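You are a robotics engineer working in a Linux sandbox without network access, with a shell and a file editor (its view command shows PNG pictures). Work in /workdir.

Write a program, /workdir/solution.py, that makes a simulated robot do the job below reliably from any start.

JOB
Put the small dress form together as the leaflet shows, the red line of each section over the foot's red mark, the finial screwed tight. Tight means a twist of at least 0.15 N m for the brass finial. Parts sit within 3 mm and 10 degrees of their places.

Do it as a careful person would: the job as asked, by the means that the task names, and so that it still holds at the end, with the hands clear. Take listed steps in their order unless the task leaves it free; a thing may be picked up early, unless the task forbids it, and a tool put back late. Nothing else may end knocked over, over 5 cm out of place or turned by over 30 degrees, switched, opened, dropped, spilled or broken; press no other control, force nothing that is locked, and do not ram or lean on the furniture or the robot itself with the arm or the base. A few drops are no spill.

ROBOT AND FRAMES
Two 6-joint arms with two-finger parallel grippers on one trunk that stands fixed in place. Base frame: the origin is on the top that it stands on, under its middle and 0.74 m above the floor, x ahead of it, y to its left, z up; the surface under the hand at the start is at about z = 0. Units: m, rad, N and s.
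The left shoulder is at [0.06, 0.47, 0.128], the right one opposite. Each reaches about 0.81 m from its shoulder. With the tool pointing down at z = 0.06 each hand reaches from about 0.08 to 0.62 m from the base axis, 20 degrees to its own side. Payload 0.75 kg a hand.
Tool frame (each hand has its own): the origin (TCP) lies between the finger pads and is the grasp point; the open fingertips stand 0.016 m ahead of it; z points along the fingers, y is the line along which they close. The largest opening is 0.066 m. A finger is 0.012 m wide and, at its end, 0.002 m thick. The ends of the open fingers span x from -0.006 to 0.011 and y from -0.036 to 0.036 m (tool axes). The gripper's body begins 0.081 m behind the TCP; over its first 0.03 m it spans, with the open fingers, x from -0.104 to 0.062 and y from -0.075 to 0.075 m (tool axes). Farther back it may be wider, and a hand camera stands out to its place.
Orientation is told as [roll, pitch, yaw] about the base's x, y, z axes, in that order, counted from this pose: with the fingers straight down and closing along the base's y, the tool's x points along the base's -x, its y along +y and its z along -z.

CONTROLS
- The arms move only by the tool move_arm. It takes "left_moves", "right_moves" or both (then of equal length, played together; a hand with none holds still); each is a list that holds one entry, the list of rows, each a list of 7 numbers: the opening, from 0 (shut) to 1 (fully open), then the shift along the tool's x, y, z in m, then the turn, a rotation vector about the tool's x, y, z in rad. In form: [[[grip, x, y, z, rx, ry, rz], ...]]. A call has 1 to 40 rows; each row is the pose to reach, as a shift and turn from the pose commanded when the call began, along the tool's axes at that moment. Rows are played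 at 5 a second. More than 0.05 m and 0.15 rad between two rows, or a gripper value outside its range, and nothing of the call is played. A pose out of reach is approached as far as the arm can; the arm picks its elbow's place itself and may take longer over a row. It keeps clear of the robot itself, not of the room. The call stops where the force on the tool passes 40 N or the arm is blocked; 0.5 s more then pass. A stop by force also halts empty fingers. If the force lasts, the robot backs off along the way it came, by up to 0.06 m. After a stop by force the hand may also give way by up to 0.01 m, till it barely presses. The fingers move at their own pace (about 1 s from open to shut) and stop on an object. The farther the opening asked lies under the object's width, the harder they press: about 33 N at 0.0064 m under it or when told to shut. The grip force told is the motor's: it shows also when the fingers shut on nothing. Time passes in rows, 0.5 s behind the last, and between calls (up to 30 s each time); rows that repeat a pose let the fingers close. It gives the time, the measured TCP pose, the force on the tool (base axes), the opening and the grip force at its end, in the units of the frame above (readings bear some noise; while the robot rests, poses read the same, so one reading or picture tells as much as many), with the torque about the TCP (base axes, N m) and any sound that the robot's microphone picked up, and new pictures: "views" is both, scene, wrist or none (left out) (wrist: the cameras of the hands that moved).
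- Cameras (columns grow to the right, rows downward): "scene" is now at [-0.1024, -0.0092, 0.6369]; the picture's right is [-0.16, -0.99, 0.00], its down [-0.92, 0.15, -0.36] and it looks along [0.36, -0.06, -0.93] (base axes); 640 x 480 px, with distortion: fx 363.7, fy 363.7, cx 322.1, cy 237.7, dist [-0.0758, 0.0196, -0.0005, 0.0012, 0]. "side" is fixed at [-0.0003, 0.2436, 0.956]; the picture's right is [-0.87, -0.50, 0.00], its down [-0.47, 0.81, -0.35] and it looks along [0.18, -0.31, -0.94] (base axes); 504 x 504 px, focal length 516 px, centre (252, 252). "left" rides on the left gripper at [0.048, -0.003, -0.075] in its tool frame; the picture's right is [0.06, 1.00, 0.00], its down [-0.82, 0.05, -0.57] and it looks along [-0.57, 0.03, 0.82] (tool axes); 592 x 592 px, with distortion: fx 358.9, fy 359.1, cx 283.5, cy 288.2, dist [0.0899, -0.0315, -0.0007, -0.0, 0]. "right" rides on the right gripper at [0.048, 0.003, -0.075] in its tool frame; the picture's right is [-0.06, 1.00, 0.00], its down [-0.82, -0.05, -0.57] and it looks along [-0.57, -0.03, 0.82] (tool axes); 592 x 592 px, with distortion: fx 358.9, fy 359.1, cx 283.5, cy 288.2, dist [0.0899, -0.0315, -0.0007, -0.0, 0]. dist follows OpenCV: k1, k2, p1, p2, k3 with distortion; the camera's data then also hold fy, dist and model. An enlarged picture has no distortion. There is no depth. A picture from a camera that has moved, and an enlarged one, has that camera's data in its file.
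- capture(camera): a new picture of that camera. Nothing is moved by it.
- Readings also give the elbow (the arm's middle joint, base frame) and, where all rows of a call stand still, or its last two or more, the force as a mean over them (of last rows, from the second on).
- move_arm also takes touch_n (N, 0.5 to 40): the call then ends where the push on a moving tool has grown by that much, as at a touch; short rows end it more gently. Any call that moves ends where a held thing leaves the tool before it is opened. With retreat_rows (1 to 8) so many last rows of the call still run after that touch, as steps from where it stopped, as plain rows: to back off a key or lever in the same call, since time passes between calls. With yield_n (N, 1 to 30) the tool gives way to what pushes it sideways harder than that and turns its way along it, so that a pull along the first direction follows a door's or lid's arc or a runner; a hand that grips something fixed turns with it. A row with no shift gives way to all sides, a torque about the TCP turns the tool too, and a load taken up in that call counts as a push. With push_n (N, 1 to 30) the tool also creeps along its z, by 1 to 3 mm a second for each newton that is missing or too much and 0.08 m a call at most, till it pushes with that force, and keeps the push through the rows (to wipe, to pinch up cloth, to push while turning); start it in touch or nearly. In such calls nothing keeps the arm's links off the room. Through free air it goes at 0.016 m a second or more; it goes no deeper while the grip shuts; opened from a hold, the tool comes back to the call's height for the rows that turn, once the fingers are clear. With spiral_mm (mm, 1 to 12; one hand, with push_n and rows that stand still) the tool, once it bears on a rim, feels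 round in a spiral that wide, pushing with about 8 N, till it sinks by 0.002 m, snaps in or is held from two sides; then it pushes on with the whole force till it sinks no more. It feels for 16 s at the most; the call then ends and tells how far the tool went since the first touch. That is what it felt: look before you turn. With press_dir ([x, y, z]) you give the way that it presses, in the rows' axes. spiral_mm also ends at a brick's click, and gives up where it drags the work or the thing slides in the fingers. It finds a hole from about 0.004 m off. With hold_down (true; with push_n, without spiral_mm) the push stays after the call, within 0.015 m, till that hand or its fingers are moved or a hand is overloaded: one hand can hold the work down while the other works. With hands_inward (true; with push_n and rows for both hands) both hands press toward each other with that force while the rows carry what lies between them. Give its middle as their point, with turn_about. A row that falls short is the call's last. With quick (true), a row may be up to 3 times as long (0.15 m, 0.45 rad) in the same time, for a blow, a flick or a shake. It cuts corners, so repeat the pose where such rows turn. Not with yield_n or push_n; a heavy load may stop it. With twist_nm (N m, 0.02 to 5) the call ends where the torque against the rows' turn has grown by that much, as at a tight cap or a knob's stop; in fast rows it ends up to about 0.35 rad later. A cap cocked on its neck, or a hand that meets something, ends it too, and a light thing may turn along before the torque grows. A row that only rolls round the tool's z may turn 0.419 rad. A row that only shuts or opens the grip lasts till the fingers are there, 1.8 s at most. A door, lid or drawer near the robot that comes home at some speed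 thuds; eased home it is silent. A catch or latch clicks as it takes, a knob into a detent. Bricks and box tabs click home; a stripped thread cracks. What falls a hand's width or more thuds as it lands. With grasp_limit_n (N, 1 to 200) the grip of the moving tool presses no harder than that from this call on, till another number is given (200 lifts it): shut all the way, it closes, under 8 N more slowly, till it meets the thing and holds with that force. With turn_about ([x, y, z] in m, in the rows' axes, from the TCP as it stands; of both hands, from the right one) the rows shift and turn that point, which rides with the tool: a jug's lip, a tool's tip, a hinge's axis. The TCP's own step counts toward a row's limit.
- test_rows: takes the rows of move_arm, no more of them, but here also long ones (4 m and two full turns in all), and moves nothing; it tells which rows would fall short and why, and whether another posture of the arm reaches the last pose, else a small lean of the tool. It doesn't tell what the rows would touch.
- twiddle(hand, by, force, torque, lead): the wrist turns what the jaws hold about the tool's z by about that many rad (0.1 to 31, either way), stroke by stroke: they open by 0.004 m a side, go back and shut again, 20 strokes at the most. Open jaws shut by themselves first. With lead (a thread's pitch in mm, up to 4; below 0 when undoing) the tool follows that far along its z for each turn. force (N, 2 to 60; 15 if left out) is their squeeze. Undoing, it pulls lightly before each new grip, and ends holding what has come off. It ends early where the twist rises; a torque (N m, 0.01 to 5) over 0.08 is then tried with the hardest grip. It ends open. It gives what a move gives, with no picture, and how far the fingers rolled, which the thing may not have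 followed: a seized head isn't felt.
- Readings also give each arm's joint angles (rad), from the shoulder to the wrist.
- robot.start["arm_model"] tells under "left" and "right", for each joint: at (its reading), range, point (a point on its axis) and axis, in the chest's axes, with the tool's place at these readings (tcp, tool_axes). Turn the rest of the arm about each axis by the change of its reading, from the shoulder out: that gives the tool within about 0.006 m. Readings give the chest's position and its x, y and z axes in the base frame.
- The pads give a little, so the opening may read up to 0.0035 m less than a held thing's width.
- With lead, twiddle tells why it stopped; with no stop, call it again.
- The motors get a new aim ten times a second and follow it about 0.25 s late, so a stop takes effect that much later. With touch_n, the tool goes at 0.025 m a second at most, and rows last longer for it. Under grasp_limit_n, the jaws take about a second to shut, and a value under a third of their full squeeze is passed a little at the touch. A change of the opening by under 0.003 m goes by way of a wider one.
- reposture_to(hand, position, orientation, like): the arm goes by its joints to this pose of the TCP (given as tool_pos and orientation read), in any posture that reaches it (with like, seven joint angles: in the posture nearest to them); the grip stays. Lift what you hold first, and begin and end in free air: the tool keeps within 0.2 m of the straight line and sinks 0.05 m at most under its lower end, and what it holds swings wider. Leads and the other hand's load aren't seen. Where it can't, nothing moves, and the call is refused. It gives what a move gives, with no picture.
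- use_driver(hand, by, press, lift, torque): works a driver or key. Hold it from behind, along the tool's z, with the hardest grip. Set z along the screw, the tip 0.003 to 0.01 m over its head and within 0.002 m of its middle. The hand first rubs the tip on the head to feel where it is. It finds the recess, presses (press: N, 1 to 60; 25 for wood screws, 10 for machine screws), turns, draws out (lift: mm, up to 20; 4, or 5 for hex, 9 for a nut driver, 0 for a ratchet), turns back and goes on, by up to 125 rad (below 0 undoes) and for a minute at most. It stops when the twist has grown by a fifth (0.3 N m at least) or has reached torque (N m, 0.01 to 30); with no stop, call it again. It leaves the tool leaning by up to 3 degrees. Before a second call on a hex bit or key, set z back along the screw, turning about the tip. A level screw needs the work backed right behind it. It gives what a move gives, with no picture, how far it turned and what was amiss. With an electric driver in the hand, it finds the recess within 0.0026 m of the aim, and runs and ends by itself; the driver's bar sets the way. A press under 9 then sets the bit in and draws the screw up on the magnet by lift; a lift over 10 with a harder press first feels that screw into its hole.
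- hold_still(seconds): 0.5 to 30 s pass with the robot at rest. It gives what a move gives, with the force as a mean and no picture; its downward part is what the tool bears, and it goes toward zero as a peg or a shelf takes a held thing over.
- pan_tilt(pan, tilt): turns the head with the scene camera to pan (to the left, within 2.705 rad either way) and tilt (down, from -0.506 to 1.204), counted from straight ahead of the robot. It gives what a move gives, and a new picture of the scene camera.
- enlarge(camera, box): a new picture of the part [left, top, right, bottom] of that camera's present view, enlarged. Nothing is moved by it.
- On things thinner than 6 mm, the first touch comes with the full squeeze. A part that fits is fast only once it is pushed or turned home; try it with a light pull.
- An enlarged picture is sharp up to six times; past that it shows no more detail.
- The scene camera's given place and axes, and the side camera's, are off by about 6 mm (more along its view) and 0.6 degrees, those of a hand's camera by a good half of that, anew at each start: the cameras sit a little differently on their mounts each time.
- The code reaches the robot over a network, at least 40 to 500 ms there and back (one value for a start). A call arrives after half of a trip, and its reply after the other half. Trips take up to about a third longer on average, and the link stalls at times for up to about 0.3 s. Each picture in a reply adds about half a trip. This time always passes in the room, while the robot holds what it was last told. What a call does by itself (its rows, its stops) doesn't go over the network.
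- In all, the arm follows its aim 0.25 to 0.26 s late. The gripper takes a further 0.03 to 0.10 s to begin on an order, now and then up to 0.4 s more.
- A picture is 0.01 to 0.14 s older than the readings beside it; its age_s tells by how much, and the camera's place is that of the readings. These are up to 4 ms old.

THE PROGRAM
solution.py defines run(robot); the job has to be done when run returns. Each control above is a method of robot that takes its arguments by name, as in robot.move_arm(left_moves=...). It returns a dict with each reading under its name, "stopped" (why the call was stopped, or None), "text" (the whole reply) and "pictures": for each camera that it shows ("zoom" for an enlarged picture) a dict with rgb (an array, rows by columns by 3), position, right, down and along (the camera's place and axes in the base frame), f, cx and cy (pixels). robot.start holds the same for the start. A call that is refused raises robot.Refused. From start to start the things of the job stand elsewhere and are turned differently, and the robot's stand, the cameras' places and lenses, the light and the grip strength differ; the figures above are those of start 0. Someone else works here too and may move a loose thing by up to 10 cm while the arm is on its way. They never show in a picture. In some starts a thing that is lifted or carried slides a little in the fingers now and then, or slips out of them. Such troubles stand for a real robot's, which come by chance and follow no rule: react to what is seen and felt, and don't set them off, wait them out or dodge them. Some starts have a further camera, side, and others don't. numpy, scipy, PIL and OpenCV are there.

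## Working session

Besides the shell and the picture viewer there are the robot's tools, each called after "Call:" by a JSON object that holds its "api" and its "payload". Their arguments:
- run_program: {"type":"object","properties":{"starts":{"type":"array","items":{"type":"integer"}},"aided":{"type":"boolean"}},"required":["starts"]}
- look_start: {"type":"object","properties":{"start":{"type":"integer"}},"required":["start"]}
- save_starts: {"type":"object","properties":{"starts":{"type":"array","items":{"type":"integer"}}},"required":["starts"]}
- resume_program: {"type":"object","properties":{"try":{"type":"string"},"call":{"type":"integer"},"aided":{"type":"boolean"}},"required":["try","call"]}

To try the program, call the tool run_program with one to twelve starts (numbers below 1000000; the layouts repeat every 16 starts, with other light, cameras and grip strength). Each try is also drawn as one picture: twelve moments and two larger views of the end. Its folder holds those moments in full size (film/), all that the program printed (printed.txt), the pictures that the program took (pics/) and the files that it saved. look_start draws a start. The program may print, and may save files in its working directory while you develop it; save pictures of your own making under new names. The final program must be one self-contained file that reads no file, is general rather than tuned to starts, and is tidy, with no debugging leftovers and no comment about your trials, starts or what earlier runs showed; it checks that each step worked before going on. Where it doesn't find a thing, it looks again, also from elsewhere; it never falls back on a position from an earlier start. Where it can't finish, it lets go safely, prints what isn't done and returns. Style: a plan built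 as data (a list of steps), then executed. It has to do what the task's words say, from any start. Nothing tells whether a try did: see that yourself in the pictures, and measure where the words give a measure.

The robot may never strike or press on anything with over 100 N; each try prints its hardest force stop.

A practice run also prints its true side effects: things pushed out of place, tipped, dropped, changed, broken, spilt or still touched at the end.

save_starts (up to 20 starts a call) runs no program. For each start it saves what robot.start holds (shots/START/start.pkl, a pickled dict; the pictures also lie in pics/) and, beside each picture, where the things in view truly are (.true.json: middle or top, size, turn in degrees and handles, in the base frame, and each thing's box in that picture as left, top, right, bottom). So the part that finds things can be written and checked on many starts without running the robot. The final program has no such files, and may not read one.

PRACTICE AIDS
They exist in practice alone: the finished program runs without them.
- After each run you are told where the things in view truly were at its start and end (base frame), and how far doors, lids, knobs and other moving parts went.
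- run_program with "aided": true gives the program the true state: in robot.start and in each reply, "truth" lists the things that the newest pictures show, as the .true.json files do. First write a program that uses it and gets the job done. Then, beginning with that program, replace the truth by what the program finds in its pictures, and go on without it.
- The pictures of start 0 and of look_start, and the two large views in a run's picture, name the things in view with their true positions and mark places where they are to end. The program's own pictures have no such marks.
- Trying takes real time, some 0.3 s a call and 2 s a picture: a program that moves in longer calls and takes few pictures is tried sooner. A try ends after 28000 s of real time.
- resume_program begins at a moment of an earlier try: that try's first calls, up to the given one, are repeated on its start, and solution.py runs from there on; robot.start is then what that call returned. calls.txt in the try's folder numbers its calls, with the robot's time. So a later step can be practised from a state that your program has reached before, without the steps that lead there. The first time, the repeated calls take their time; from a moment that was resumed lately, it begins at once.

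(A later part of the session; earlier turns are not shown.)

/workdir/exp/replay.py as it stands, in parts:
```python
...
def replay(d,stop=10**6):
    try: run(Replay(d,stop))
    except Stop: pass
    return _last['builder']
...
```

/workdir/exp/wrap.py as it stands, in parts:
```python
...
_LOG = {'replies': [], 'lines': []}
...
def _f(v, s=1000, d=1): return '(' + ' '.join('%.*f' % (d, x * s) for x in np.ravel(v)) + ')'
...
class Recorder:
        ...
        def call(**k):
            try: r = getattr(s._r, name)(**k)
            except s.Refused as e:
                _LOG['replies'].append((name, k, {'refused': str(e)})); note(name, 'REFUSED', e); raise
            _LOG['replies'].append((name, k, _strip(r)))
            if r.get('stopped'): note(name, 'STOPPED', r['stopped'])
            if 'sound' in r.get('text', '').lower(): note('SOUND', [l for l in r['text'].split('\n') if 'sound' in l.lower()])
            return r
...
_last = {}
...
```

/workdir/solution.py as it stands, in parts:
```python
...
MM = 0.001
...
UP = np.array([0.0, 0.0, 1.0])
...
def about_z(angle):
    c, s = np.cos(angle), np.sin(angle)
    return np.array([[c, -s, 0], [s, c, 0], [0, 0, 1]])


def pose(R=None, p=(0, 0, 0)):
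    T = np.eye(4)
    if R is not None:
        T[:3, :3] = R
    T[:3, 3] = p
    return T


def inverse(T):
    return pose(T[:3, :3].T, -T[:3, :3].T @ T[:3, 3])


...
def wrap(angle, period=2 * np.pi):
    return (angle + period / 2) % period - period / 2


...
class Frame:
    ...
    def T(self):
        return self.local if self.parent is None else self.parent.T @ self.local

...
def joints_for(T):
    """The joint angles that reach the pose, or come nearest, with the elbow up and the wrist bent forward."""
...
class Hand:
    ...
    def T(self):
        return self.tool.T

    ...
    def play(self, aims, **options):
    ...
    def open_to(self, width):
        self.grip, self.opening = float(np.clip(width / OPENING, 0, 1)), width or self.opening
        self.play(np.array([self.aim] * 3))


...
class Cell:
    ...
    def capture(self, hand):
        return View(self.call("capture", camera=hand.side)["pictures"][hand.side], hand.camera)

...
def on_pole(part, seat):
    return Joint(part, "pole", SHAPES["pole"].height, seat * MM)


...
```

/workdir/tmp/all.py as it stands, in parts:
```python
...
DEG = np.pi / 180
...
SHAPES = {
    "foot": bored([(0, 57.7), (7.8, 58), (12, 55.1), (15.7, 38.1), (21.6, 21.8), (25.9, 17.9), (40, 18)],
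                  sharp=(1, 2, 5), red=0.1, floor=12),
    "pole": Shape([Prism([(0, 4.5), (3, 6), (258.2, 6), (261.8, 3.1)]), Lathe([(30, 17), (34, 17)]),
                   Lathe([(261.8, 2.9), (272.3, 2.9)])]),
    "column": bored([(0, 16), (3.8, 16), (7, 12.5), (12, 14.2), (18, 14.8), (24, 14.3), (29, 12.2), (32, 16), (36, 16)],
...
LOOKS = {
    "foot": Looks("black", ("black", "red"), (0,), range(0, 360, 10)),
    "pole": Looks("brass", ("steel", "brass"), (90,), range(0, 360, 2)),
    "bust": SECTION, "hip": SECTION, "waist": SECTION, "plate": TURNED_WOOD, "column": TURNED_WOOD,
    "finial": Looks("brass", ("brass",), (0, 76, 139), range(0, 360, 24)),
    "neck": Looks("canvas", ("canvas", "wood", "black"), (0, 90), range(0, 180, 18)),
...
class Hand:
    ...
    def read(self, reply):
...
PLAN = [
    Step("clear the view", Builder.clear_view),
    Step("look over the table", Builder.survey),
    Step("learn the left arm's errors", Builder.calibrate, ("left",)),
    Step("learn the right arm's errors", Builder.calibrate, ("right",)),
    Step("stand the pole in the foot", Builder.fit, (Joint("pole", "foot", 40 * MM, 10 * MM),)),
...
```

```bash
cd /workdir && cat exp/replay.py exp/r1.py; cat tools_n.sh; ls runs; grep -n "SCREW_ON\|BRING_WITHIN\|TROUBLE" runs/011_start16/notes.txt; ./tools_n.sh 011_start16 440 500 'move|grip|choose|height|STOP|TROUB|SOUND|[A-Z_]{5}' | cut -c1-170
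```

```text
# usage: R=replay('runs/xxx',stop=N)  -> runs the present source on the logged replies up to call N; builder in _last['builder']
import sys,glob,json,pickle,os; sys.path.insert(0,'/workdir')
_src=''.join(open(f).read() for f in sorted(glob.glob('/workdir/src/*.py')))
if os.environ.get('OLD'): _src=open(os.environ['OLD']+'/solution.py').read()
else: _src+=(open(os.environ['EXTRA']).read() if os.environ.get('EXTRA') else '')+open('/workdir/exp/wrap.py').read()
open('/workdir/tmp/all.py','w').write(_src); exec(compile(_src,'/workdir/tmp/all.py','exec'))
exec('from tools_m'+open('/workdir/exp/dev.py').read().split('from tools_m')[1])
class Stop(BaseException): pass
class Replay:
    class Refused(Exception): pass
    def __init__(s,d,stop):
        s.d,s.stop,s.n=d,stop,0; s.log=pickle.load(open(d+'/log.pkl','rb')); s.files=sorted(glob.glob(d+'/pics/[0-9]*.png')); s.start=s.fill(s.log['start'],0)
    def fill(s,r,n):
        for c,p in r.get('pictures',{}).items(): f=next(f for f in s.files if f.endswith(c+'.png')); s.files.remove(f); p['rgb']=cv2.imread(f)[:,:,::-1].copy(); s.last=f
        return r
    def __getattr__(s,name):
        def call(**k):
            if s.n>=min(s.stop,len(s.log['replies'])): raise Stop
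            nm,kk,r=s.log['replies'][s.n]; s.n+=1
            if nm!=name or k.keys()!=kk.keys(): print('DIVERGED at',s.n,nm,name); raise Stop
            if 'refused' in r: s.skipped=s.__dict__.get('skipped',0)+1; raise s.Refused(r['refused'])
            return s.fill(r,s.n-s.__dict__.get('skipped',0))
        return call
VIEWS=[]
_spy(View,'__init__',after=lambda c,r,v,*a:(VIEWS.append(v),VIEWS.__delitem__(slice(0,-4))))
def replay(d,stop=10**6):
    try: run(Replay(d,stop))
    except Stop: pass
    return _last['builder']
def overlay(b,view,s=1):
    c=b.cell; im=None
    for t in c.found(): im=draw(view,[(t.shape,t.T)],c.hiders(view,t),s,im=im)
    return im
exec(open('exp/replay.py').read())
b=replay('runs/009_start11',15)
print('\n'.join(_LOG['lines']))
L=layout(11)
for t in b.cell.found(): print(t.name,_f(t.middle,d=0),L[t.name]['centre'],'%.0f'%(angle_between(t.T[:3,2],UP)/DEG),L[t.name]['tilt'])
#!/bin/sh
# notes of run $1 between calls $2 and $3, leaving out sightings of things other than those matching $4
awk -v a=$2 -v b=$3 '$1>=a && $1<=b' runs/$1/notes.txt | awk -v k="${4:-zzz}" '!/ see / || $4 ~ k' | cut -c1-135
002_start1
003_start9
004_start1
005_start7
006_start13
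007_start13
007_start21
007_start41
007_start59
007_start78
007_start83
008_start1
008_start11
009_start11
010_start11
010_start18
010_start20
010_start23
011_start11
011_start16
011_start17
011_start18
011_start20
011_start22
011_start23
011_start26
174: 75 TROUBLE the pole doesn't sit on its place
176: 75 TROUBLE the right hand has no free way
177: 75 TROUBLE the right hand has no free way
178: 75 TROUBLE the right hand has no free way
662:314 TROUBLE the neck can't be fitted as it is held
794:380 BRING_WITHIN_REACH finial 1095s
822:392 SCREW_ON finial 1131s
877:427 TROUBLE the finial can't be fitted as it is held
886:432 SCREW_ON finial 1226s
440    cand finial 0.96
441    cand finial 0.90
441   find finial True (77 -177 28) tilt 1
441 FETCH finial 1241s
441  choose finial right angle 0 (-0.0 0.0 20.5) direct
441 PICK  finial  1242s
441 APPROACH  finial 1242s
442   grip right 44.7 -> 44.5
443   move right 2 to (79 -178 82) err (0.9 -0.2 -1.7)(-0.2 -0.2 0.1) F (-0 2 0)
445   move right 1 to (78 -179 27) err (-0.3 -1.1 -1.2)(0.0 0.0 -0.4) F (0 0 -1)
446   move right 1 to (78 -177 29) err (-0.6 1.4 1.1)(0.3 0.0 0.3) F (-0 1 -0)
447   move right 1 to (78 -177 29) err (-0.5 1.2 0.8)(0.0 0.0 0.0) F (-1 -2 -0)
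448   move right 1 to (79 -177 29) err (0.7 1.2 0.6)(0.1 0.1 0.2) F (-1 -1 -0)
449   grip right 0.0 -> 25.6
450   move right 1 to (79 -177 68) err (-0.4 -0.3 -0.4)(0.0 0.1 0.1) F (-0 0 -0)
451 BRING_OVER right finial 1264s
452   move right 3 to (122 -30 316) err (0.8 -2.0 1.7)(0.3 -0.0 0.1) F (1 -3 -2)
452 LINE_UP right finial 1271s
455   move right 1 to (122 -27 311) err (0.6 1.3 0.9)(0.4 0.1 -0.1) F (0 4 3)
455 LINE_UP right finial 1278s
457   move right 1 to (120 -28 304) err (-0.8 0.5 -2.7)(-0.6 0.0 0.4) F (-0 0 -1)
458   move right 1 to (121 -28 307) err (0.1 0.8 0.5)(0.4 0.0 -0.3) F (0 1 0)
459   move right 1 to (120 -27 304) err (-0.5 1.3 -2.7)(-0.5 -0.1 -0.0) F (0 -0 -1)
460   move right 1 to (119 -30 307) err (-1.5 -2.1 0.3)(-0.4 0.1 -0.0) F (-0 -3 -4)
461   move right 1 to (121 -26 308) err (0.4 2.4 1.8)(0.5 -0.1 0.1) F (1 6 3)
462   move right 1 to (121 -28 300) err (0.4 -0.1 0.6)(-0.0 -0.1 0.1) F (1 1 -0)
464 twiddle STOPPED it turns too hard, or the strokes slip, at about 0.28 N m
466 twiddle STOPPED the arm has no room for the strokes
468 twiddle STOPPED the grip shut on nothing
470 twiddle STOPPED the twist at the wrist rose to the torque asked for
472 twiddle STOPPED the twist at the wrist rose to the torque asked for
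473 LET_GO right pole 1635s
474   grip right 44.7 -> 44.5
475   move right 1 to (120 -18 282) err (0.9 2.2 -1.5)(-0.2 -0.2 -0.3) F (1 3 2)
476   move right 1 to (330 -468 278) err (0.0 2.4 -0.2)(-0.4 -0.2 0.2) F (1 1 0)
```

```bash
cd /workdir && nproc && free -g && head -5 runs/011_start16/calls.txt | cut -c1-200 && sed -n 455,475p runs/011_start16/calls.txt | cut -c1-120 && ls runs/011_start16 && cat runs/011_start16/printed.txt | cut -c1-420
```

```text
2
               total        used        free      shared  buff/cache   available
Mem:               3           0           3           0           0           3
Swap:              0           0           0
1 0.8 s reposture_to
2 5.6 s move_arm
3 6.3 s reposture_to
4 9.5 s move_arm
5 10.6 s pan_tilt
455 1007.2 s move_arm
456 1007.2 s capture
457 1010.0 s move_arm
458 1012.0 s move_arm
459 1013.9 s move_arm
460 1015.9 s move_arm
461 1017.9 s move_arm
462 1020.2 s move_arm
463 1020.3 s capture
464 1079.2 s twiddle
465 1079.2 s capture
466 1108.8 s twiddle
467 1108.9 s capture
468 1149.7 s twiddle
469 1149.7 s capture
470 1259.5 s twiddle
471 1259.5 s capture
472 1273.9 s twiddle
473 1274.0 s capture
474 1275.4 s move_arm
475 1278.1 s move_arm
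calls.txt
film
film.png
log.pkl
notes.txt
pics
printed.txt
solution.py
Trying to stand the pole in the foot: the pole doesn't sit on its place.
Trying to slide on the neck piece: the neck can't be fitted as it is held.
Trying to screw the finial on: the finial can't be fitted as it is held.
it turns too hard, or the strokes slip, at about 0.28 N m clock: 1079.2
left_tool_pos: [0.3284, 0.4578, 0.2779]
left_orientation: [-0.119, -0.009, -0.007]
left_ft_force: [0.0, 0.1, 0.8]
left_mean force: [0.11, 0.02, 0.07]
left_torque: [-0.01, 0.01, 0.0]
left_grip_width: 0.0659
left_finger_force: 0.0
left_joint angles: [-0.044, -0.293, 0.0, 1.717, 0.12, 1.714, -0.035]
left_elbow: [0.029 [ 0.12267155 -0.02500964  0.27992327]
the arm has no room for the strokes clock: 1108.8
left_tool_pos: [0.3284, 0.4578, 0.2779]
left_orientation: [-0.119, -0.009, -0.007]
left_ft_force: [0.0, 0.0, -0.4]
left_torque: [0.01, 0.0, 0.02]
left_grip_width: 0.0659
left_finger_force: 0.0
left_joint angles: [-0.044, -0.293, 0.0, 1.717, 0.12, 1.714, -0.035]
left_elbow: [0.0299, 0.4688, 0.432]
right_tool_pos: [0 [ 0.12180619 -0.02505473  0.2850454 ]
the grip shut on nothing clock: 1149.7
left_tool_pos: [0.3284, 0.4578, 0.2779]
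left_orientation: [-0.119, -0.009, -0.007]
left_ft_force: [-0.5, 0.3, -0.1]
left_mean force: [0.17, -0.04, -0.11]
left_torque: [0.0, 0.02, 0.0]
left_grip_width: 0.0659
left_finger_force: 0.1
left_joint angles: [-0.044, -0.293, 0.0, 1.717, 0.12, 1.714, -0.035]
left_elbow: [0.0 [ 0.11881348 -0.02382104  0.29007561]
the twist at the wrist rose to the torque asked for clock: 1259.5
left_tool_pos: [0.3284, 0.4578, 0.2779]
left_orientation: [-0.119, -0.009, -0.007]
left_ft_force: [1.5, -0.1, 0.1]
left_mean force: [-0.18, -0.14, -0.05]
left_torque: [0.0, -0.03, -0.02]
left_grip_width: 0.0659
left_finger_force: 0.2
left_joint angles: [-0.044, -0.293, 0.0, 1.717, 0.12, 1.714, -0.035]
left_elbow: [ [ 0.11969925 -0.02035013  0.2420104 ]
the twist at the wrist rose to the torque asked for clock: 1273.9
left_tool_pos: [0.3284, 0.4578, 0.2779]
left_orientation: [-0.119, -0.009, -0.007]
left_ft_force: [-0.2, 0.2, -1.4]
left_mean force: [0.1, 0.04, 0.03]
left_torque: [0.02, 0.05, 0.03]
left_grip_width: 0.0659
left_finger_force: 0.1
left_joint angles: [-0.044, -0.293, 0.0, 1.717, 0.12, 1.714, -0.035]
left_elbow: [0.02 [ 0.11940515 -0.02054785  0.24341533]
The dress form is put together.
calls 477 real 1646s cpu 140s troubles 6
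```

```bash
cd /workdir && export LC_ALL=C OMP_NUM_THREADS=1 && cat >> exp/wrap.py <<'EOF'
# ---- snapshots for resume_program
import io, base64, zlib
def _statics():
    d = {('shape', k): v for k, v in SHAPES.items()}
    d.update({('cls', k): v for k, v in globals().items() if isinstance(v, type) and v.__module__ == __name__})
    d.update({('looks', k): v for k, v in LOOKS.items()})
    return d
def snapshot(b):
    ids = {id(v): k for k, v in _statics().items()}; ids[id(b.cell.robot)] = ('robot', '')
    class P(pickle.Pickler):
        def persistent_id(s, o): return ids.get(id(o))
    lens = b.cell.lens
    if lens: b.cell.lens = dict(lens, rgb=np.zeros(lens['rgb'].shape[:2] + (0,), np.uint8))
    f = io.BytesIO(); P(f).dump(b); b.cell.lens = lens
    return zlib.compress(f.getvalue())
def restore(blob, robot):
    st = _statics(); st['robot', ''] = robot
    class U(pickle.Unpickler):
        def persistent_load(s, k): return st[tuple(k)]
    b = U(io.BytesIO(zlib.decompress(blob))).load(); _last['builder'] = b
    return b
_carry = carry_out
def carry_out(builder, step):
    _LOG.setdefault('snaps', {})[PLAN.index(step)] = (len(_LOG['replies']), snapshot(builder))
    return _carry(builder, step)
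EOF
cat > exp/snap.py <<'EOF'
# usage: snap.py RUN CALL  -> tmp/snap.b64 (by replay)
exec(open('exp/replay.py').read())
b=replay('runs/'+sys.argv[1],int(sys.argv[2]))
open('tmp/snap_%s_%s.b64'%(sys.argv[1],sys.argv[2]),'w').write(base64.b64encode(snapshot(b)).decode())
print('\n'.join(_LOG['lines'][-8:]))
EOF
time python exp/snap.py 011_start16 463; ls -la tmp/*.b64; python - <<'EOF'
import pickle
L=pickle.load(open('/workdir/runs/011_start16/log.pkl','rb'))
for i in (461,463):
    n,k,r=L['replies'][i]; print(n,{a:b for a,b in k.items() if 'moves' not in a}); print([l for l in r['text'].split('\n') if not l.startswith('left')])
print(L['replies'][462][2]['truth'])
EOF
```

```text
Trying to stand the pole in the foot: the pole doesn't sit on its place.
Trying to slide on the neck piece: the neck can't be fitted as it is held.
Trying to screw the finial on: the finial can't be fitted as it is held.
456    see hand plate True 0.66 n112 d0.4 (-0.1 -0.0 0.0)(0.0 -0.0 0.0)
457   move right 1 to (120 -28 304) err (-0.8 0.5 -2.7)(-0.6 0.0 0.4) F (-0 0 -1)
458   move right 1 to (121 -28 307) err (0.1 0.8 0.5)(0.4 0.0 -0.3) F (0 1 0)
459   move right 1 to (120 -27 304) err (-0.5 1.3 -2.7)(-0.5 -0.1 -0.0) F (0 -0 -1)
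460   move right 1 to (119 -30 307) err (-1.5 -2.1 0.3)(-0.4 0.1 -0.0) F (-0 -3 -4)
461   move right 1 to (121 -26 308) err (0.4 2.4 1.8)(0.5 -0.1 0.1) F (1 6 3)
462   move right 1 to (121 -28 300) err (0.4 -0.1 0.6)(-0.0 -0.1 0.1) F (1 1 -0)
463    see hand finial True 0.81 n69 d1.1 first 0.79 (-0.1 0.1 -0.1)(-0.0 0.2 0.2)
-rw-r--r-- 1 agent agent 196004 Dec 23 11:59 tmp/snap_011_start16_463.b64
move_arm {}
['clock: 1020.2', 'right_tool_pos: [0.1231, -0.0335, 0.2959]', 'right_orientation: [-0.009, 0.037, 1.936]', 'right_ft_force: [1.2, 1.2, -0.2]', 'right_torque: [-0.05, 0.03, 0.03]', 'right_grip_width: 0.0256', 'right_finger_force: 27.8', 'right_joint angles: [1.438, 0.387, 0.0, 0.803, -0.028, 1.981, -0.51]', 'right_elbow: [0.0822, -0.3031, 0.3831]', "right joints allow a turn about the tool's z of: [3.491, -2.443]", 'chest position: [-0.0001, -0.0001, 0.1279]', 'chest axes: [[1.0, 0.0, 0.0], [0.0, 1.0, 0.0], [0.0, 0.0, 1.0]]', 'head pan, tilt: [0.0, 1.101]']
twiddle {'hand': 'right', 'by': 31, 'force': 15, 'torque': 0.3, 'lead': 1.0}
['clock: 1079.2', 'right_tool_pos: [0.1248, -0.03, 0.2761]', 'right_orientation: [0.005, -0.035, -1.576]', 'right_ft_force: [-0.5, 0.8, 0.6]', 'right_mean force: [0.05, 0.55, 0.22]', 'right_torque: [-0.12, 0.04, 0.01]', 'right_grip_width: 0.0405', 'right_finger_force: 0.0', 'right_joint angles: [1.429, 0.375, 0.0, 0.888, -0.01, 1.909, 3.002]', 'right_elbow: [0.0829, -0.306, 0.385]', 'chest position: [-0.0001, -0.0001, 0.1279]', 'chest axes: [[1.0, 0.0, 0.0], [0.0, 1.0, 0.0], [0.0, 0.0, 1.0]]', 'head pan, tilt: [0.0, 1.101]', 'fingers rolled: 7.034', 'strokes: 7', 'stopped: it turns too hard, or the strokes slip, at about 0.28 N m']
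[{'name': 'iron foot', 'centre': [0.119, -0.034, 0.02], 'size': [0.116, 0.116, 0.04], 'yaw': -95.0, 'tilt': 0, 'foot_top_z': [0.0, 0.04]}, {'name': 'square pole', 'centre': [0.12, -0.033, 0.146], 'size': [0.034, 0.034, 0.273], 'yaw': -95.0, 'tilt': 0, 'foot_top_z': [0.01, 0.283]}, {'name': 'wooden column', 'centre': [0.12, -0.034, 0.062], 'size': [0.032, 0.032, 0.036], 'yaw': 85.0, 'tilt': 0, 'foot_top_z': [0.044, 0.08]}, {'name': 'hip section', 'centre': [0.121, -0.033, 0.105], 'size': [0.086, 0.055, 0.05], 'yaw': -94.0, 'tilt': 0, 'foot_top_z': [0.08, 0.13]}, {'name': 'waist section', 'centre': [0.12, -0.033, 0.151], 'size': [0.07, 0.048, 0.042], 'yaw': 83.0, 'tilt': 0, 'foot_top_z': [0.13, 0.172]}, {'name': 'bust section', 'centre': [0.116, -0.032, 0.208], 'size': [0.091, 0.054, 0.071], 'yaw': -94.0, 'tilt': 0, 'foot_top_z': [0.172, 0.243]}, {'name': 'neck piece', 'centre': [0.12, -0.033, 0.253], 'size': [0.027, 0.026, 0.02], 'yaw': 85.0, 'tilt': 0, 'foot_top_z': [0.243, 0.263]}, {'name': 'neck plate', 'centre': [0.12, -0.033, 0.268], 'size': [0.032, 0.032, 0.009], 'yaw': 175.0, 'tilt': 0, 'foot_top_z': [0.263, 0.272]}, {'name': 'brass finial', 'centre': [0.12, -0.033, 0.294], 'size': [0.027, 0.027, 0.03], 'yaw': -176.0, 'tilt': 1, 'foot_top_z': [0.279, 0.309]}, {'name': 'pink scarf', 'centre': [0.395, 0.458, 0.018], 'corners': [[0.254, 0.366, 0.013], [0.483, 0.39, 0.002], [0.495, 0.54, 0.001], [0.317, 0.578, 0.001]], 'top_z': 0.068, 'own_corners': [[0.434, 0.433, 0.001], [0.495, 0.54, 0.001], [0.3, 0.551, 0.001], [0.266, 0.391, 0.001]], 'lies_open': 0.37}, {'name': 'pole board', 'centre': [0.158, -0.23, 0.011], 'size': [0.17, 0.29, 0.022], 'yaw': -90.0, 'tilt': 0, 'foot_top_z': [0.0, 0.022]}, {'name': 'section board', 'centre': [0.158, 0.22, 0.004], 'size': [0.19, 0.27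, 0.008], 'yaw': -90.0, 'tilt': 0, 'foot_top_z': [0.0, 0.008]}]
real	2m53.284s
user	2m38.033s
sys	0m1.454s
```

```bash
cd /workdir && export LC_ALL=C OMP_NUM_THREADS=1 && cat > mkres.sh <<'EOF'
#!/bin/sh
# usage: mkres.sh snap.b64 exp.py  : builds a solution that restores the snapshot and calls experiment(builder)
export LC_ALL=C
{ cat src/*.py exp/wrap.py; echo "_SNAP = '$(cat $1)'"; cat $2; cat <<'E2'

def _run(robot):
    experiment(restore(base64.b64decode(_SNAP), robot))
E2
} > solution.py
python -m py_compile solution.py
EOF
chmod +x mkres.sh; cat > exp/x_screw1.py <<'EOF'

def experiment(b):
    hand, cell = b.hands[1], b.cell
    joint = on_pole('finial', 262)
    def show(tag):
        r = _LOG['replies'][-1][2]
        print(tag, 't%.0f' % r['clock'], _f(hand.T[:3, 3]), 'q5 %.2f' % hand.linkage.read[5], 'aim %.2f' % joints_for(inverse(hand.base) @ hand.aim)[5], 'F', _f(r['right_ft_force'], 1), 'Tz %.2f' % r['right_torque'][2], 'w %.1f' % (hand.width * 1000), r['stopped'] or '')
    def truth(view=None):
        t = {x['name']: x for x in _LOG['replies'][-1][2]['truth']}
        print('    truth', [(n[:6], t[n]['foot_top_z'][0], t[n]['centre'][:2], t[n]['yaw'], t[n]['tilt']) for n in ('brass finial', 'iron foot', 'neck plate') if n in t])
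    def roll(to, step, dz=0.0, **o):
        a = to - joints_for(inverse(hand.base) @ hand.aim)[5]; n = int(abs(a) / step) + 1
        hand.play(np.array([hand.aim @ pose(about_z(a * k / n), UP * dz * k / n) for k in range(1, n + 1)]), **o)
    hand.play(np.array([hand.aim @ pose(None, UP * 2 * MM)] * 3)); show('press')
    try:
        for k in range(10):
            roll(2.8, 0.3, 0.9 * MM, twist_nm=0.17); show('turn')
            hand.open_to(0.036); show('open')
            roll(-2.8, 0.41)
            cell.capture(hand); truth()
            hand.open_to(0); show('shut')
    except Trouble as t:
        show(str(t))
        cell.capture(hand); truth()
        for k in range(6):
            cell.call('move_arm', right_moves=[[[0, 0, 0, 0, 0, 0, 0.02], [0, 0, 0, 0, 0, 0, 0.04], [0, 0, 0, 0, 0, 0, 0.04], [0, 0, 0, 0, 0, 0, 0.04]]]); show('more')
            cell.capture(hand); truth()
        cell.call('move_arm', right_moves=[[[0.6, 0, 0, 0, 0, 0, 0]] * 3]); show('open')
        cell.capture(hand); truth()
EOF
./mkres.sh tmp/snap_011_start16_463.b64 exp/x_screw1.py
```

```text
(no output)
```

Call:
{"api": "resume_program", "payload": {"try": "011_start16", "call": 463, "aided": true}}

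```text
start 16: the program ran to its end; ended at 1109 s after 52 calls; force stops 0; side effects: none; picture: runs/012_start16/film.png
truly, at the start (base frame, m): iron foot middle [0.134, -0.02, 0.02], turned -90.0 degrees; square pole middle [0.156, -0.29, 0.028], turned 90.0 degrees; wooden column middle [0.215, -0.165, 0.026], turned -78.0 degrees; hip section middle [-0.014, 0.185, 0.025], turned 97.0 degrees; waist section middle [0.3, -0.067, 0.021], turned -41.0 degrees; bust section middle [0.201, 0.109, 0.041], turned 83.0 degrees; neck piece middle [0.103, 0.079, 0.01], turned 48.0 degrees; neck plate middle [0.352, 0.184, 0.005], turned 153.0 degrees; brass finial middle [0.078, -0.117, 0.015], turned -121.0 degrees; dress form leaflet middle [0.535, -0.107, 0.133], turned -85.0 degrees; section board middle [0.158, 0.22, 0.004], turned -90.0 degrees; pole board middle [0.158, -0.23, 0.011], turned -90.0 degrees; yellow t-shirt middle [0.372, -0.494, 0.009], its own corners (two of the hem, then the upper outer ends) [[0.438, -0.373, 0.002], [0.431, -0.375, 0.016], [0.509, -0.475, 0.009], [0.518, -0.485, 0.01]], the middle of its top edge [0.276, -0.397, 0.023], 32% lying open
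truly, at the end (base frame, m): iron foot middle [0.119, -0.034, 0.02], turned -95.0 degrees; square pole middle [0.119, -0.034, 0.146], turned -100.0 degrees; wooden column middle [0.12, -0.035, 0.062], turned 79.0 degrees; hip section middle [0.12, -0.034, 0.105], turned -101.0 degrees; waist section middle [0.12, -0.034, 0.151], turned 77.0 degrees; bust section middle [0.115, -0.033, 0.207], turned -101.0 degrees; neck piece middle [0.119, -0.034, 0.253], turned 78.0 degrees; neck plate middle [0.119, -0.034, 0.267], turned 169.0 degrees; brass finial middle [0.119, -0.034, 0.286], turned 107.0 degrees; pink scarf middle [0.395, 0.458, 0.018], its own corners [[0.434, 0.433, 0.001], [0.495, 0.54, 0.001], [0.3, 0.551, 0.001], [0.266, 0.391, 0.001]], 37% lying open; pole board middle [0.158, -0.23, 0.011], turned -90.0 degrees; section board middle [0.158, 0.22, 0.004], turned -90.0 degrees
1089 (120.8 -29.0 292.7) q5 2.80 aim 2.80 F (-0.1 2.3 0.4) Tz 0.04 w 25.6 
open t1090 (120.6 -29.0 292.7) q5 2.80 aim 2.80 F (-0.7 1.8 0.4) Tz -0.02 w 35.7 
    truth [('brass ', 0.272, [0.12, -0.034], -116.0, 0), ('iron f', 0.0, [0.119, -0.034], -95.0, 0), ('neck p', 0.263, [0.119, -0.034], 169.0, 0)]
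shut t1095 (120.6 -29.2 293.0) q5 -2.80 aim -2.80 F (0.1 0.3 -0.5) Tz -0.02 w 26.0 
the right hand was stopped in row 9 (right hand): the torque grew by the amount asked; the commanded pose is now the measured one t1099 (120.9 -30.2 292.8) q5 -0.57 aim -0.57 F (-0.5 -2.9 -0.6) Tz 0.01 w 26.0 stopped in row 9 (right hand): the torque grew by the amount asked; the commanded pose is now the measured one
    truth [('brass ', 0.271, [0.119, -0.032], 117.0, 1), ('iron f', 0.0, [0.119, -0.034], -95.0, 0), ('neck p', 0.262, [0.119, -0.032], 174.0, 1)]
more t1100 (120.8 -30.2 292.8) q5 -0.53 aim -0.57 F (0.5 -1.4 0.5) Tz 0.01 w 26.0 
    truth [('brass ', 0.271, [0.119, -0.032], 115.0, 1), ('iron f', 0.0, [0.119, -0.034], -95.0, 0), ('neck p', 0.262, [0.119, -0.032], 172.0, 1)]
more t1102 (120.4 -29.2 292.7) q5 -0.50 aim -0.57 F (1.1 1.3 4.5) Tz 0.05 w 26.0 
    truth [('brass ', 0.271, [0.119, -0.031], 113.0, 1), ('iron f', 0.0, [0.119, -0.034], -95.0, 0), ('neck p', 0.262, [0.118, -0.031], 170.0, 1)]
more t1103 (120.5 -29.3 292.7) q5 -0.46 aim -0.57 F (0.6 0.6 2.7) Tz 0.16 w 26.0 
    truth [('brass ', 0.271, [0.119, -0.031], 111.0, 1), ('iron f', 0.0, [0.119, -0.034], -95.0, 0), ('neck p', 0.262, [0.119, -0.031], 169.0, 1)]
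more t1105 (120.3 -29.8 292.7) q5 -0.42 aim -0.57 F (0.4 -3.0 0.6) Tz 0.17 w 26.0 
    truth [('brass ', 0.271, [0.119, -0.031], 109.0, 1), ('iron f', 0.0, [0.119, -0.034], -95.0, 0), ('neck p', 0.262, [0.119, -0.031], 168.0, 1)]
more t1106 (120.2 -29.9 292.7) q5 -0.38 aim -0.57 F (1.4 -0.1 3.6) Tz 0.18 w 26.0 
    truth [('brass ', 0.271, [0.119, -0.032], 107.0, 1), ('iron f', 0.0, [0.119, -0.034], -95.0, 0), ('neck p', 0.262, [0.119, -0.031], 168.0, 1)]
more t1108 (120.2 -30.1 292.7) q5 -0.34 aim -0.57 F (1.0 -2.6 0.8) Tz 0.17 w 26.0 
    truth [('brass ', 0.271, [0.119, -0.032], 106.0, 0), ('iron f', 0.0, [0.119, -0.034], -95.0, 0), ('neck p', 0.262, [0.119, -0.032], 168.0, 0)]
open t1109 (120.2 -29.4 292.6) q5 -0.33 aim -0.57 F (0.1 2.8 1.6) Tz 0.01 w 39.9 
    truth [('brass ', 0.271, [0.119, -0.034], 107.0, 0), ('iron f', 0.0, [0.119, -0.034], -95.0, 0), ('neck p', 0.262, [0.119, -0.034], 169.0, 0)]
calls 52 real 1258s cpu 3s troubles 1
```

```bash
cd /workdir && cat runs/012_start16/printed.txt | cut -c1-200 | head -40; python - <<'EOF'
import pickle
L=pickle.load(open('/workdir/runs/012_start16/log.pkl','rb'))
for n,k,r in L['replies'][-18:-14]:
    print(n,[l for l in r['text'].split('\n') if not l.startswith(('left','chest','head'))])
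EOF
```

```text
press t1022 (121.3 -28.1 298.6) q5 -0.51 aim -0.51 F (0.5 5.7 6.0) Tz -0.02 w 25.6 
turn t1024 (121.0 -28.6 298.2) q5 2.79 aim 2.80 F (1.1 3.0 0.1) Tz -0.02 w 25.6 
open t1026 (120.8 -28.4 298.2) q5 2.80 aim 2.80 F (0.3 0.9 0.0) Tz -0.02 w 35.7 
    truth [('brass ', 0.277, [0.119, -0.034], -4.0, 0), ('iron f', 0.0, [0.119, -0.034], -95.0, 0), ('neck p', 0.263, [0.119, -0.034], 171.0, 0)]
shut t1031 (121.0 -29.1 295.9) q5 -2.79 aim -2.80 F (-0.1 -0.1 -0.2) Tz -0.01 w 24.8 
turn t1035 (120.8 -28.8 295.7) q5 2.79 aim 2.80 F (-1.1 -0.8 0.0) Tz 0.01 w 24.6 
open t1037 (120.4 -28.7 295.7) q5 2.80 aim 2.80 F (-0.5 2.7 0.9) Tz 0.03 w 35.7 
    truth [('brass ', 0.276, [0.12, -0.034], 36.0, 0), ('iron f', 0.0, [0.119, -0.034], -95.0, 0), ('neck p', 0.263, [0.119, -0.034], 170.0, 0)]
shut t1042 (120.9 -29.1 295.6) q5 -2.79 aim -2.80 F (-0.1 1.1 -0.6) Tz -0.01 w 25.0 
turn t1046 (121.3 -28.6 294.4) q5 2.79 aim 2.80 F (-0.7 -1.6 0.4) Tz 0.01 w 24.8 
open t1047 (120.9 -28.6 294.5) q5 2.80 aim 2.80 F (0.1 1.5 2.0) Tz -0.01 w 35.7 
    truth [('brass ', 0.275, [0.12, -0.034], 76.0, 0), ('iron f', 0.0, [0.119, -0.034], -95.0, 0), ('neck p', 0.263, [0.119, -0.034], 170.0, 0)]
shut t1052 (121.4 -28.9 293.7) q5 -2.80 aim -2.80 F (-0.6 -1.4 -0.5) Tz -0.02 w 24.4 
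turn t1057 (121.5 -29.6 293.0) q5 2.79 aim 2.80 F (0.3 -2.4 -1.2) Tz 0.02 w 24.1 
open t1058 (121.3 -29.1 293.6) q5 2.80 aim 2.80 F (-0.3 -3.4 -3.1) Tz 0.03 w 36.1 
    truth [('brass ', 0.274, [0.12, -0.034], 116.0, 0), ('iron f', 0.0, [0.119, -0.034], -95.0, 0), ('neck p', 0.263, [0.119, -0.034], 170.0, 0)]
shut t1063 (120.1 -29.2 294.4) q5 -2.79 aim -2.80 F (0.1 0.4 0.2) Tz -0.03 w 25.2 
turn t1067 (120.5 -28.5 291.7) q5 2.79 aim 2.80 F (0.4 0.5 0.8) Tz 0.04 w 24.4 
open t1069 (120.1 -28.7 291.7) q5 2.81 aim 2.80 F (0.9 3.9 1.2) Tz -0.02 w 36.3 
    truth [('brass ', 0.274, [0.12, -0.034], 160.0, 0), ('iron f', 0.0, [0.119, -0.034], -95.0, 0), ('neck p', 0.263, [0.119, -0.034], 170.0, 0)]
shut t1074 (121.0 -28.7 294.5) q5 -2.79 aim -2.80 F (0.6 4.2 4.9) Tz 0.01 w 25.8 
turn t1078 (120.7 -28.8 294.3) q5 2.79 aim 2.80 F (1.1 0.2 -0.5) Tz 0.02 w 25.6 
open t1080 (120.5 -29.3 294.4) q5 2.80 aim 2.80 F (0.8 1.3 1.6) Tz 0.00 w 35.7 
    truth [('brass ', 0.273, [0.12, -0.034], -157.0, 0), ('iron f', 0.0, [0.119, -0.034], -95.0, 0), ('neck p', 0.263, [0.119, -0.034], 170.0, 0)]
shut t1084 (120.6 -28.9 293.5) q5 -2.79 aim -2.80 F (0.0 1.6 -0.3) Tz 0.00 w 25.6 
turn t1089 (120.8 -29.0 292.7) q5 2.80 aim 2.80 F (-0.1 2.3 0.4) Tz 0.04 w 25.6 
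open t1090 (120.6 -29.0 292.7) q5 2.80 aim 2.80 F (-0.7 1.8 0.4) Tz -0.02 w 35.7 
    truth [('brass ', 0.272, [0.12, -0.034], -116.0, 0), ('iron f', 0.0, [0.119, -0.034], -95.0, 0), ('neck p', 0.263, [0.119, -0.034], 169.0, 0)]
shut t1095 (120.6 -29.2 293.0) q5 -2.80 aim -2.80 F (0.1 0.3 -0.5) Tz -0.02 w 26.0 
the right hand was stopped in row 9 (right hand): the torque grew by the amount asked; the commanded pose is now the measured one t1099 (120.9 -30.2 292.8) q5 -0.57 aim -0.57 F (-0.5 -2.9 -0.6) Tz 0.0
    truth [('brass ', 0.271, [0.119, -0.032], 117.0, 1), ('iron f', 0.0, [0.119, -0.034], -95.0, 0), ('neck p', 0.262, [0.119, -0.032], 174.0, 1)]
more t1100 (120.8 -30.2 292.8) q5 -0.53 aim -0.57 F (0.5 -1.4 0.5) Tz 0.01 w 26.0 
    truth [('brass ', 0.271, [0.119, -0.032], 115.0, 1), ('iron f', 0.0, [0.119, -0.034], -95.0, 0), ('neck p', 0.262, [0.119, -0.032], 172.0, 1)]
more t1102 (120.4 -29.2 292.7) q5 -0.50 aim -0.57 F (1.1 1.3 4.5) Tz 0.05 w 26.0 
    truth [('brass ', 0.271, [0.119, -0.031], 113.0, 1), ('iron f', 0.0, [0.119, -0.034], -95.0, 0), ('neck p', 0.262, [0.118, -0.031], 170.0, 1)]
more t1103 (120.5 -29.3 292.7) q5 -0.46 aim -0.57 F (0.6 0.6 2.7) Tz 0.16 w 26.0 
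    truth [('brass ', 0.271, [0.119, -0.031], 111.0, 1), ('iron f', 0.0, [0.119, -0.034], -95.0, 0), ('neck p', 0.262, [0.119, -0.031], 169.0, 1)]
more t1105 (120.3 -29.8 292.7) q5 -0.42 aim -0.57 F (0.4 -3.0 0.6) Tz 0.17 w 26.0 
    truth [('brass ', 0.271, [0.119, -0.031], 109.0, 1), ('iron f', 0.0, [0.119, -0.034], -95.0, 0), ('neck p', 0.262, [0.119, -0.031], 168.0, 1)]
more t1106 (120.2 -29.9 292.7) q5 -0.38 aim -0.57 F (1.4 -0.1 3.6) Tz 0.18 w 26.0 
capture ['taken']
move_arm ['clock: 1095.0', 'right_tool_pos: [0.1227, -0.0341, 0.2892]', 'right_orientation: [0.028, -0.011, -2.054]', 'right_ft_force: [0.1, 0.3, -0.5]', 'right_mean force: [-0.01, 1.37, 0.73]', 'right_torque: [0.01, -0.04, -0.02]', 'right_grip_width: 0.026', 'right_finger_force: 27.6', 'right_joint angles: [1.438, 0.361, 0.0, 0.866, -0.024, 1.934, -2.8]', 'right_elbow: [0.0809, -0.31, 0.388]', "right joints allow a turn about the tool's z of: [5.76, -0.175]"]
move_arm ['clock: 1098.9', 'right_tool_pos: [0.123, -0.035, 0.289]', 'right_orientation: [-0.009, 0.033, 1.995]', 'right_ft_force: [-0.5, -2.9, -0.6]', 'right_torque: [0.17, -0.04, 0.01]', 'right_grip_width: 0.026', 'right_finger_force: 28.0', 'right_joint angles: [1.438, 0.361, 0.0, 0.866, -0.028, 1.939, -0.565]', 'right_elbow: [0.0809, -0.31, 0.388]', "right joints allow a turn about the tool's z of: [3.491, -2.443]", 'stopped in row 9 (right hand): the torque grew by the amount asked; the commanded pose is now the measured one']
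capture ['taken']
```

View /workdir/runs/012_start16/film.png

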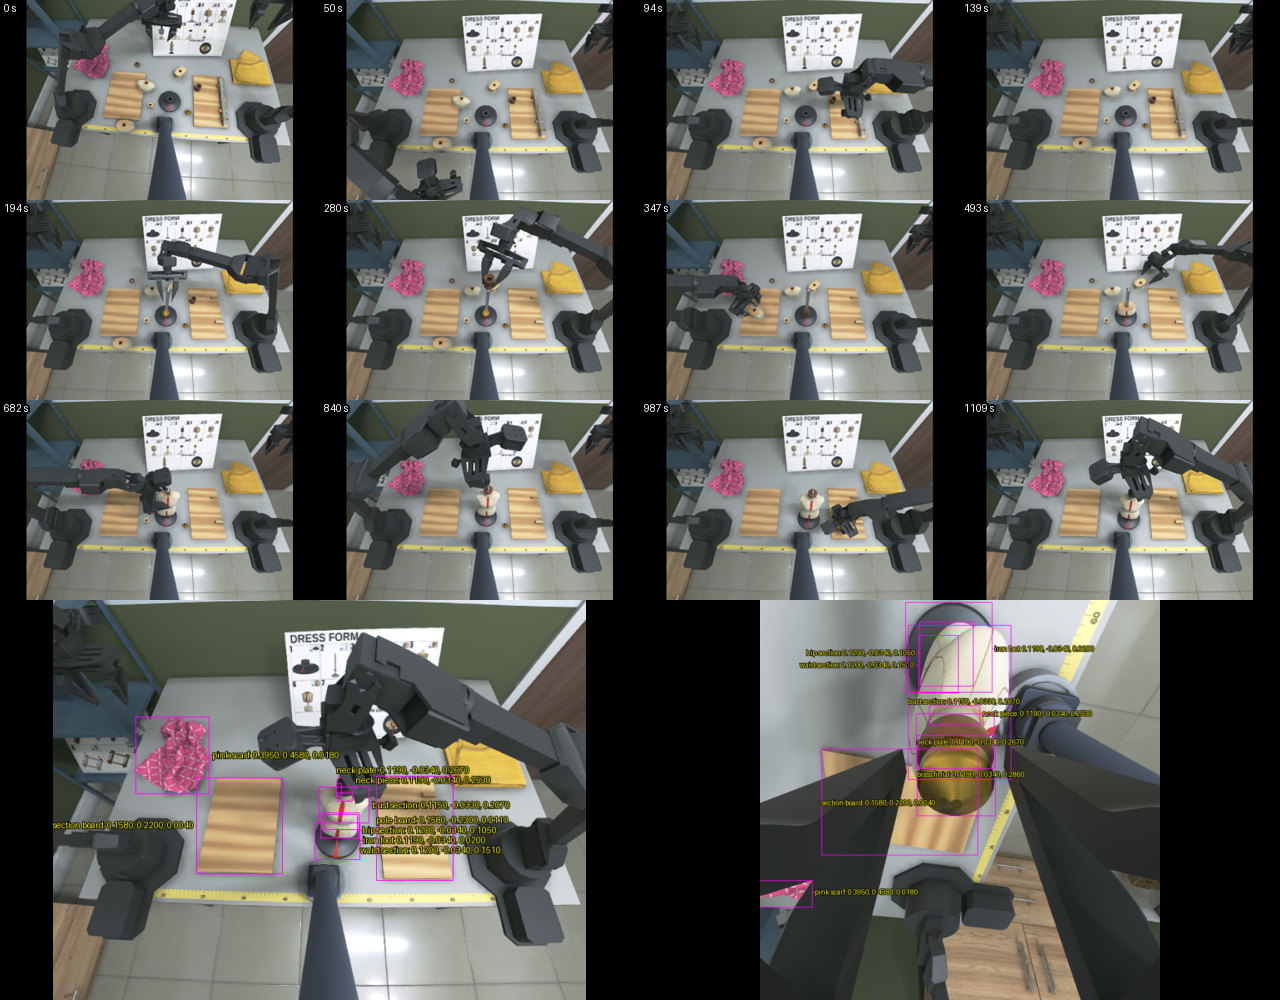

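```bash
cd /workdir && export LC_ALL=C OMP_NUM_THREADS=1 && cat > exp/x_screw2.py <<'EOF'

def experiment(b):
    hand, cell = b.hands[1], b.cell
    def show(tag):
        r = _LOG['replies'][-1][2]
        print(tag, 'z %.1f' % (hand.T[2, 3] * 1000), 'q5 %.3f' % hand.linkage.read[5], 'lag %.2f' % ((joints_for(inverse(hand.base) @ hand.aim)[5] - hand.linkage.read[5]) / DEG), 'T', r['right_torque'][2], (r['stopped'] or '')[:20], end=' ')
    def truth(view=None):
        cell.capture(hand)
        t = {x['name']: x for x in _LOG['replies'][-1][2]['truth']}
        print([t[n]['yaw'] for n in ('brass finial', 'square pole', 'iron foot', 'neck plate') if n in t])
    def roll(to, step, dz=0.0, **o):
        a = to - joints_for(inverse(hand.base) @ hand.aim)[5]; n = int(abs(a) / step) + 1
        hand.play(np.array([hand.aim @ pose(about_z(a * k / n), UP * dz * k / n) for k in range(1, n + 1)]), **o)
    hand.play(np.array([hand.aim @ pose(None, UP * 2 * MM)] * 3))
    try:
        for k in range(10):
            roll(2.8, 0.41, 0.9 * MM, twist_nm=0.12)
            hand.open_to(0.036)
            roll(-2.8, 0.41)
            hand.open_to(0)
    except Trouble as t:
        show(str(k)); truth()
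        for k in range(22):
            hand.play(np.array([hand.aim @ pose(about_z(0.04 * j)) for j in (1, 2, 2)])); show('more'); truth()
        hand.open_to(0.036); show('open'); truth()
EOF
./mkres.sh tmp/snap_011_start16_463.b64 exp/x_screw2.py
```

```text
(no output)
```

Call:
{"api": "resume_program", "payload": {"try": "011_start16", "call": 463, "aided": true}}

```text
start 16: the program ran to its end; ended at 1120 s after 77 calls; force stops 0; side effects: none; picture: runs/013_start16/film.png
truly, at the start (base frame, m): iron foot middle [0.134, -0.02, 0.02], turned -90.0 degrees; square pole middle [0.156, -0.29, 0.028], turned 90.0 degrees; wooden column middle [0.215, -0.165, 0.026], turned -78.0 degrees; hip section middle [-0.014, 0.185, 0.025], turned 97.0 degrees; waist section middle [0.3, -0.067, 0.021], turned -41.0 degrees; bust section middle [0.201, 0.109, 0.041], turned 83.0 degrees; neck piece middle [0.103, 0.079, 0.01], turned 48.0 degrees; neck plate middle [0.352, 0.184, 0.005], turned 153.0 degrees; brass finial middle [0.078, -0.117, 0.015], turned -121.0 degrees; dress form leaflet middle [0.535, -0.107, 0.133], turned -85.0 degrees; section board middle [0.158, 0.22, 0.004], turned -90.0 degrees; pole board middle [0.158, -0.23, 0.011], turned -90.0 degrees; yellow t-shirt middle [0.372, -0.494, 0.009], its own corners (two of the hem, then the upper outer ends) [[0.438, -0.373, 0.002], [0.431, -0.375, 0.016], [0.509, -0.475, 0.009], [0.518, -0.485, 0.01]], the middle of its top edge [0.276, -0.397, 0.023], 32% lying open
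truly, at the end (base frame, m): iron foot middle [0.119, -0.03, 0.02], turned -105.0 degrees; hip section middle [0.12, -0.03, 0.105], turned -111.0 degrees; waist section middle [0.12, -0.031, 0.151], turned 66.0 degrees; bust section middle [0.116, -0.029, 0.207], turned -112.0 degrees; neck piece middle [0.119, -0.031, 0.252], turned 68.0 degrees; neck plate middle [0.119, -0.03, 0.267], turned 159.0 degrees; brass finial middle [0.119, -0.031, 0.286], turned 62.0 degrees; pink scarf middle [0.395, 0.458, 0.018], its own corners [[0.434, 0.433, 0.001], [0.495, 0.54, 0.001], [0.3, 0.551, 0.001], [0.266, 0.391, 0.001]], 37% lying open; pole board middle [0.158, -0.23, 0.011], turned -90.0 degrees; section board middle [0.158, 0.22, 0.004], turned -90.0 degrees
7 z 292.5 q5 -1.277 lag -0.11 T 0.0 stopped in row 5 (ri [151.0, -95.0, 176.0]
more z 292.4 q5 -1.207 lag 0.43 T -0.02  [147.0, -95.0, 172.0]
more z 292.6 q5 -1.128 lag 0.54 T 0.13  [142.0, -95.0, 171.0]
more z 292.6 q5 -1.051 lag 0.70 T 0.19  [138.0, -95.0, 171.0]
more z 292.6 q5 -0.976 lag 0.95 T 0.12  [134.0, -95.0, 170.0]
more z 292.6 q5 -0.894 lag 0.84 T 0.15  [129.0, -95.0, 170.0]
more z 292.7 q5 -0.811 lag 0.67 T 0.14  [124.0, -95.0, 170.0]
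more z 292.6 q5 -0.733 lag 0.77 T 0.13  [120.0, -95.0, 170.0]
more z 292.7 q5 -0.651 lag 0.71 T 0.18  [115.0, -95.0, 169.0]
more z 292.7 q5 -0.576 lag 0.99 T 0.21  [111.0, -95.0, 169.0]
more z 292.6 q5 -0.496 lag 0.94 T 0.2  [106.0, -95.0, 169.0]
more z 292.6 q5 -0.416 lag 0.95 T 0.2  [102.0, -95.0, 169.0]
more z 292.6 q5 -0.336 lag 0.95 T 0.19  [97.0, -95.0, 169.0]
more z 292.6 q5 -0.253 lag 0.77 T 0.16  [92.0, -98.0, 167.0]
more z 292.6 q5 -0.178 lag 1.06 T 0.22  [88.0, -99.0, 165.0]
more z 292.6 q5 -0.100 lag 1.19 T 0.19  [84.0, -100.0, 164.0]
more z 292.5 q5 -0.019 lag 1.11 T 0.21  [79.0, -100.0, 163.0]
more z 292.4 q5 0.062 lag 1.08 T 0.2  [75.0, -101.0, 163.0]
more z 292.4 q5 0.137 lag 1.37 T 0.25  [71.0, -101.0, 162.0]
more z 292.4 q5 0.221 lag 1.12 T 0.28  [66.0, -101.0, 162.0]
more z 292.4 q5 0.306 lag 0.87 T 0.09  [61.0, -105.0, 158.0]
more z 292.4 q5 0.383 lag 1.04 T 0.27  [61.0, -105.0, 158.0]
more z 292.4 q5 0.469 lag 0.70 T 0.1  [61.0, -105.0, 159.0]
open z 294.0 q5 0.481 lag -0.03 T 0.02  [62.0, -105.0, 159.0]
calls 77 real 244s cpu 3s troubles 1
```

```bash
cd /workdir && export LC_ALL=C OMP_NUM_THREADS=1
grep -n "can't be fitted" runs/011_start{11,18,22}/notes.txt | awk -F: '{print $1,$3}' | awk '!s[$1]++'; (python exp/snap.py 011_start16 314 | tail -4 &  python exp/snap.py 011_start11 $(grep -m1 "can't be fitted" runs/011_start11/notes.txt | awk '{print $1}') | tail -4; wait); ls tmp/*.b64
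```

```text
runs/011_start11/notes.txt 209 TROUBLE the neck can't be fitted as it is held
runs/011_start18/notes.txt 197 TROUBLE the neck can't be fitted as it is held
runs/011_start22/notes.txt 271 TROUBLE the neck can't be fitted as it is held
209 BRING_OVER right neck  103s
209 TROUBLE the neck can't be fitted as it is held
209 RECOVER 103s
209 PUT_BACK right 103s
314 BRING_OVER left neck  140s
314 TROUBLE the neck can't be fitted as it is held
314 RECOVER 140s
314 PUT_BACK left 140s
tmp/snap_011_start11_209.b64
tmp/snap_011_start16_314.b64
tmp/snap_011_start16_463.b64
```

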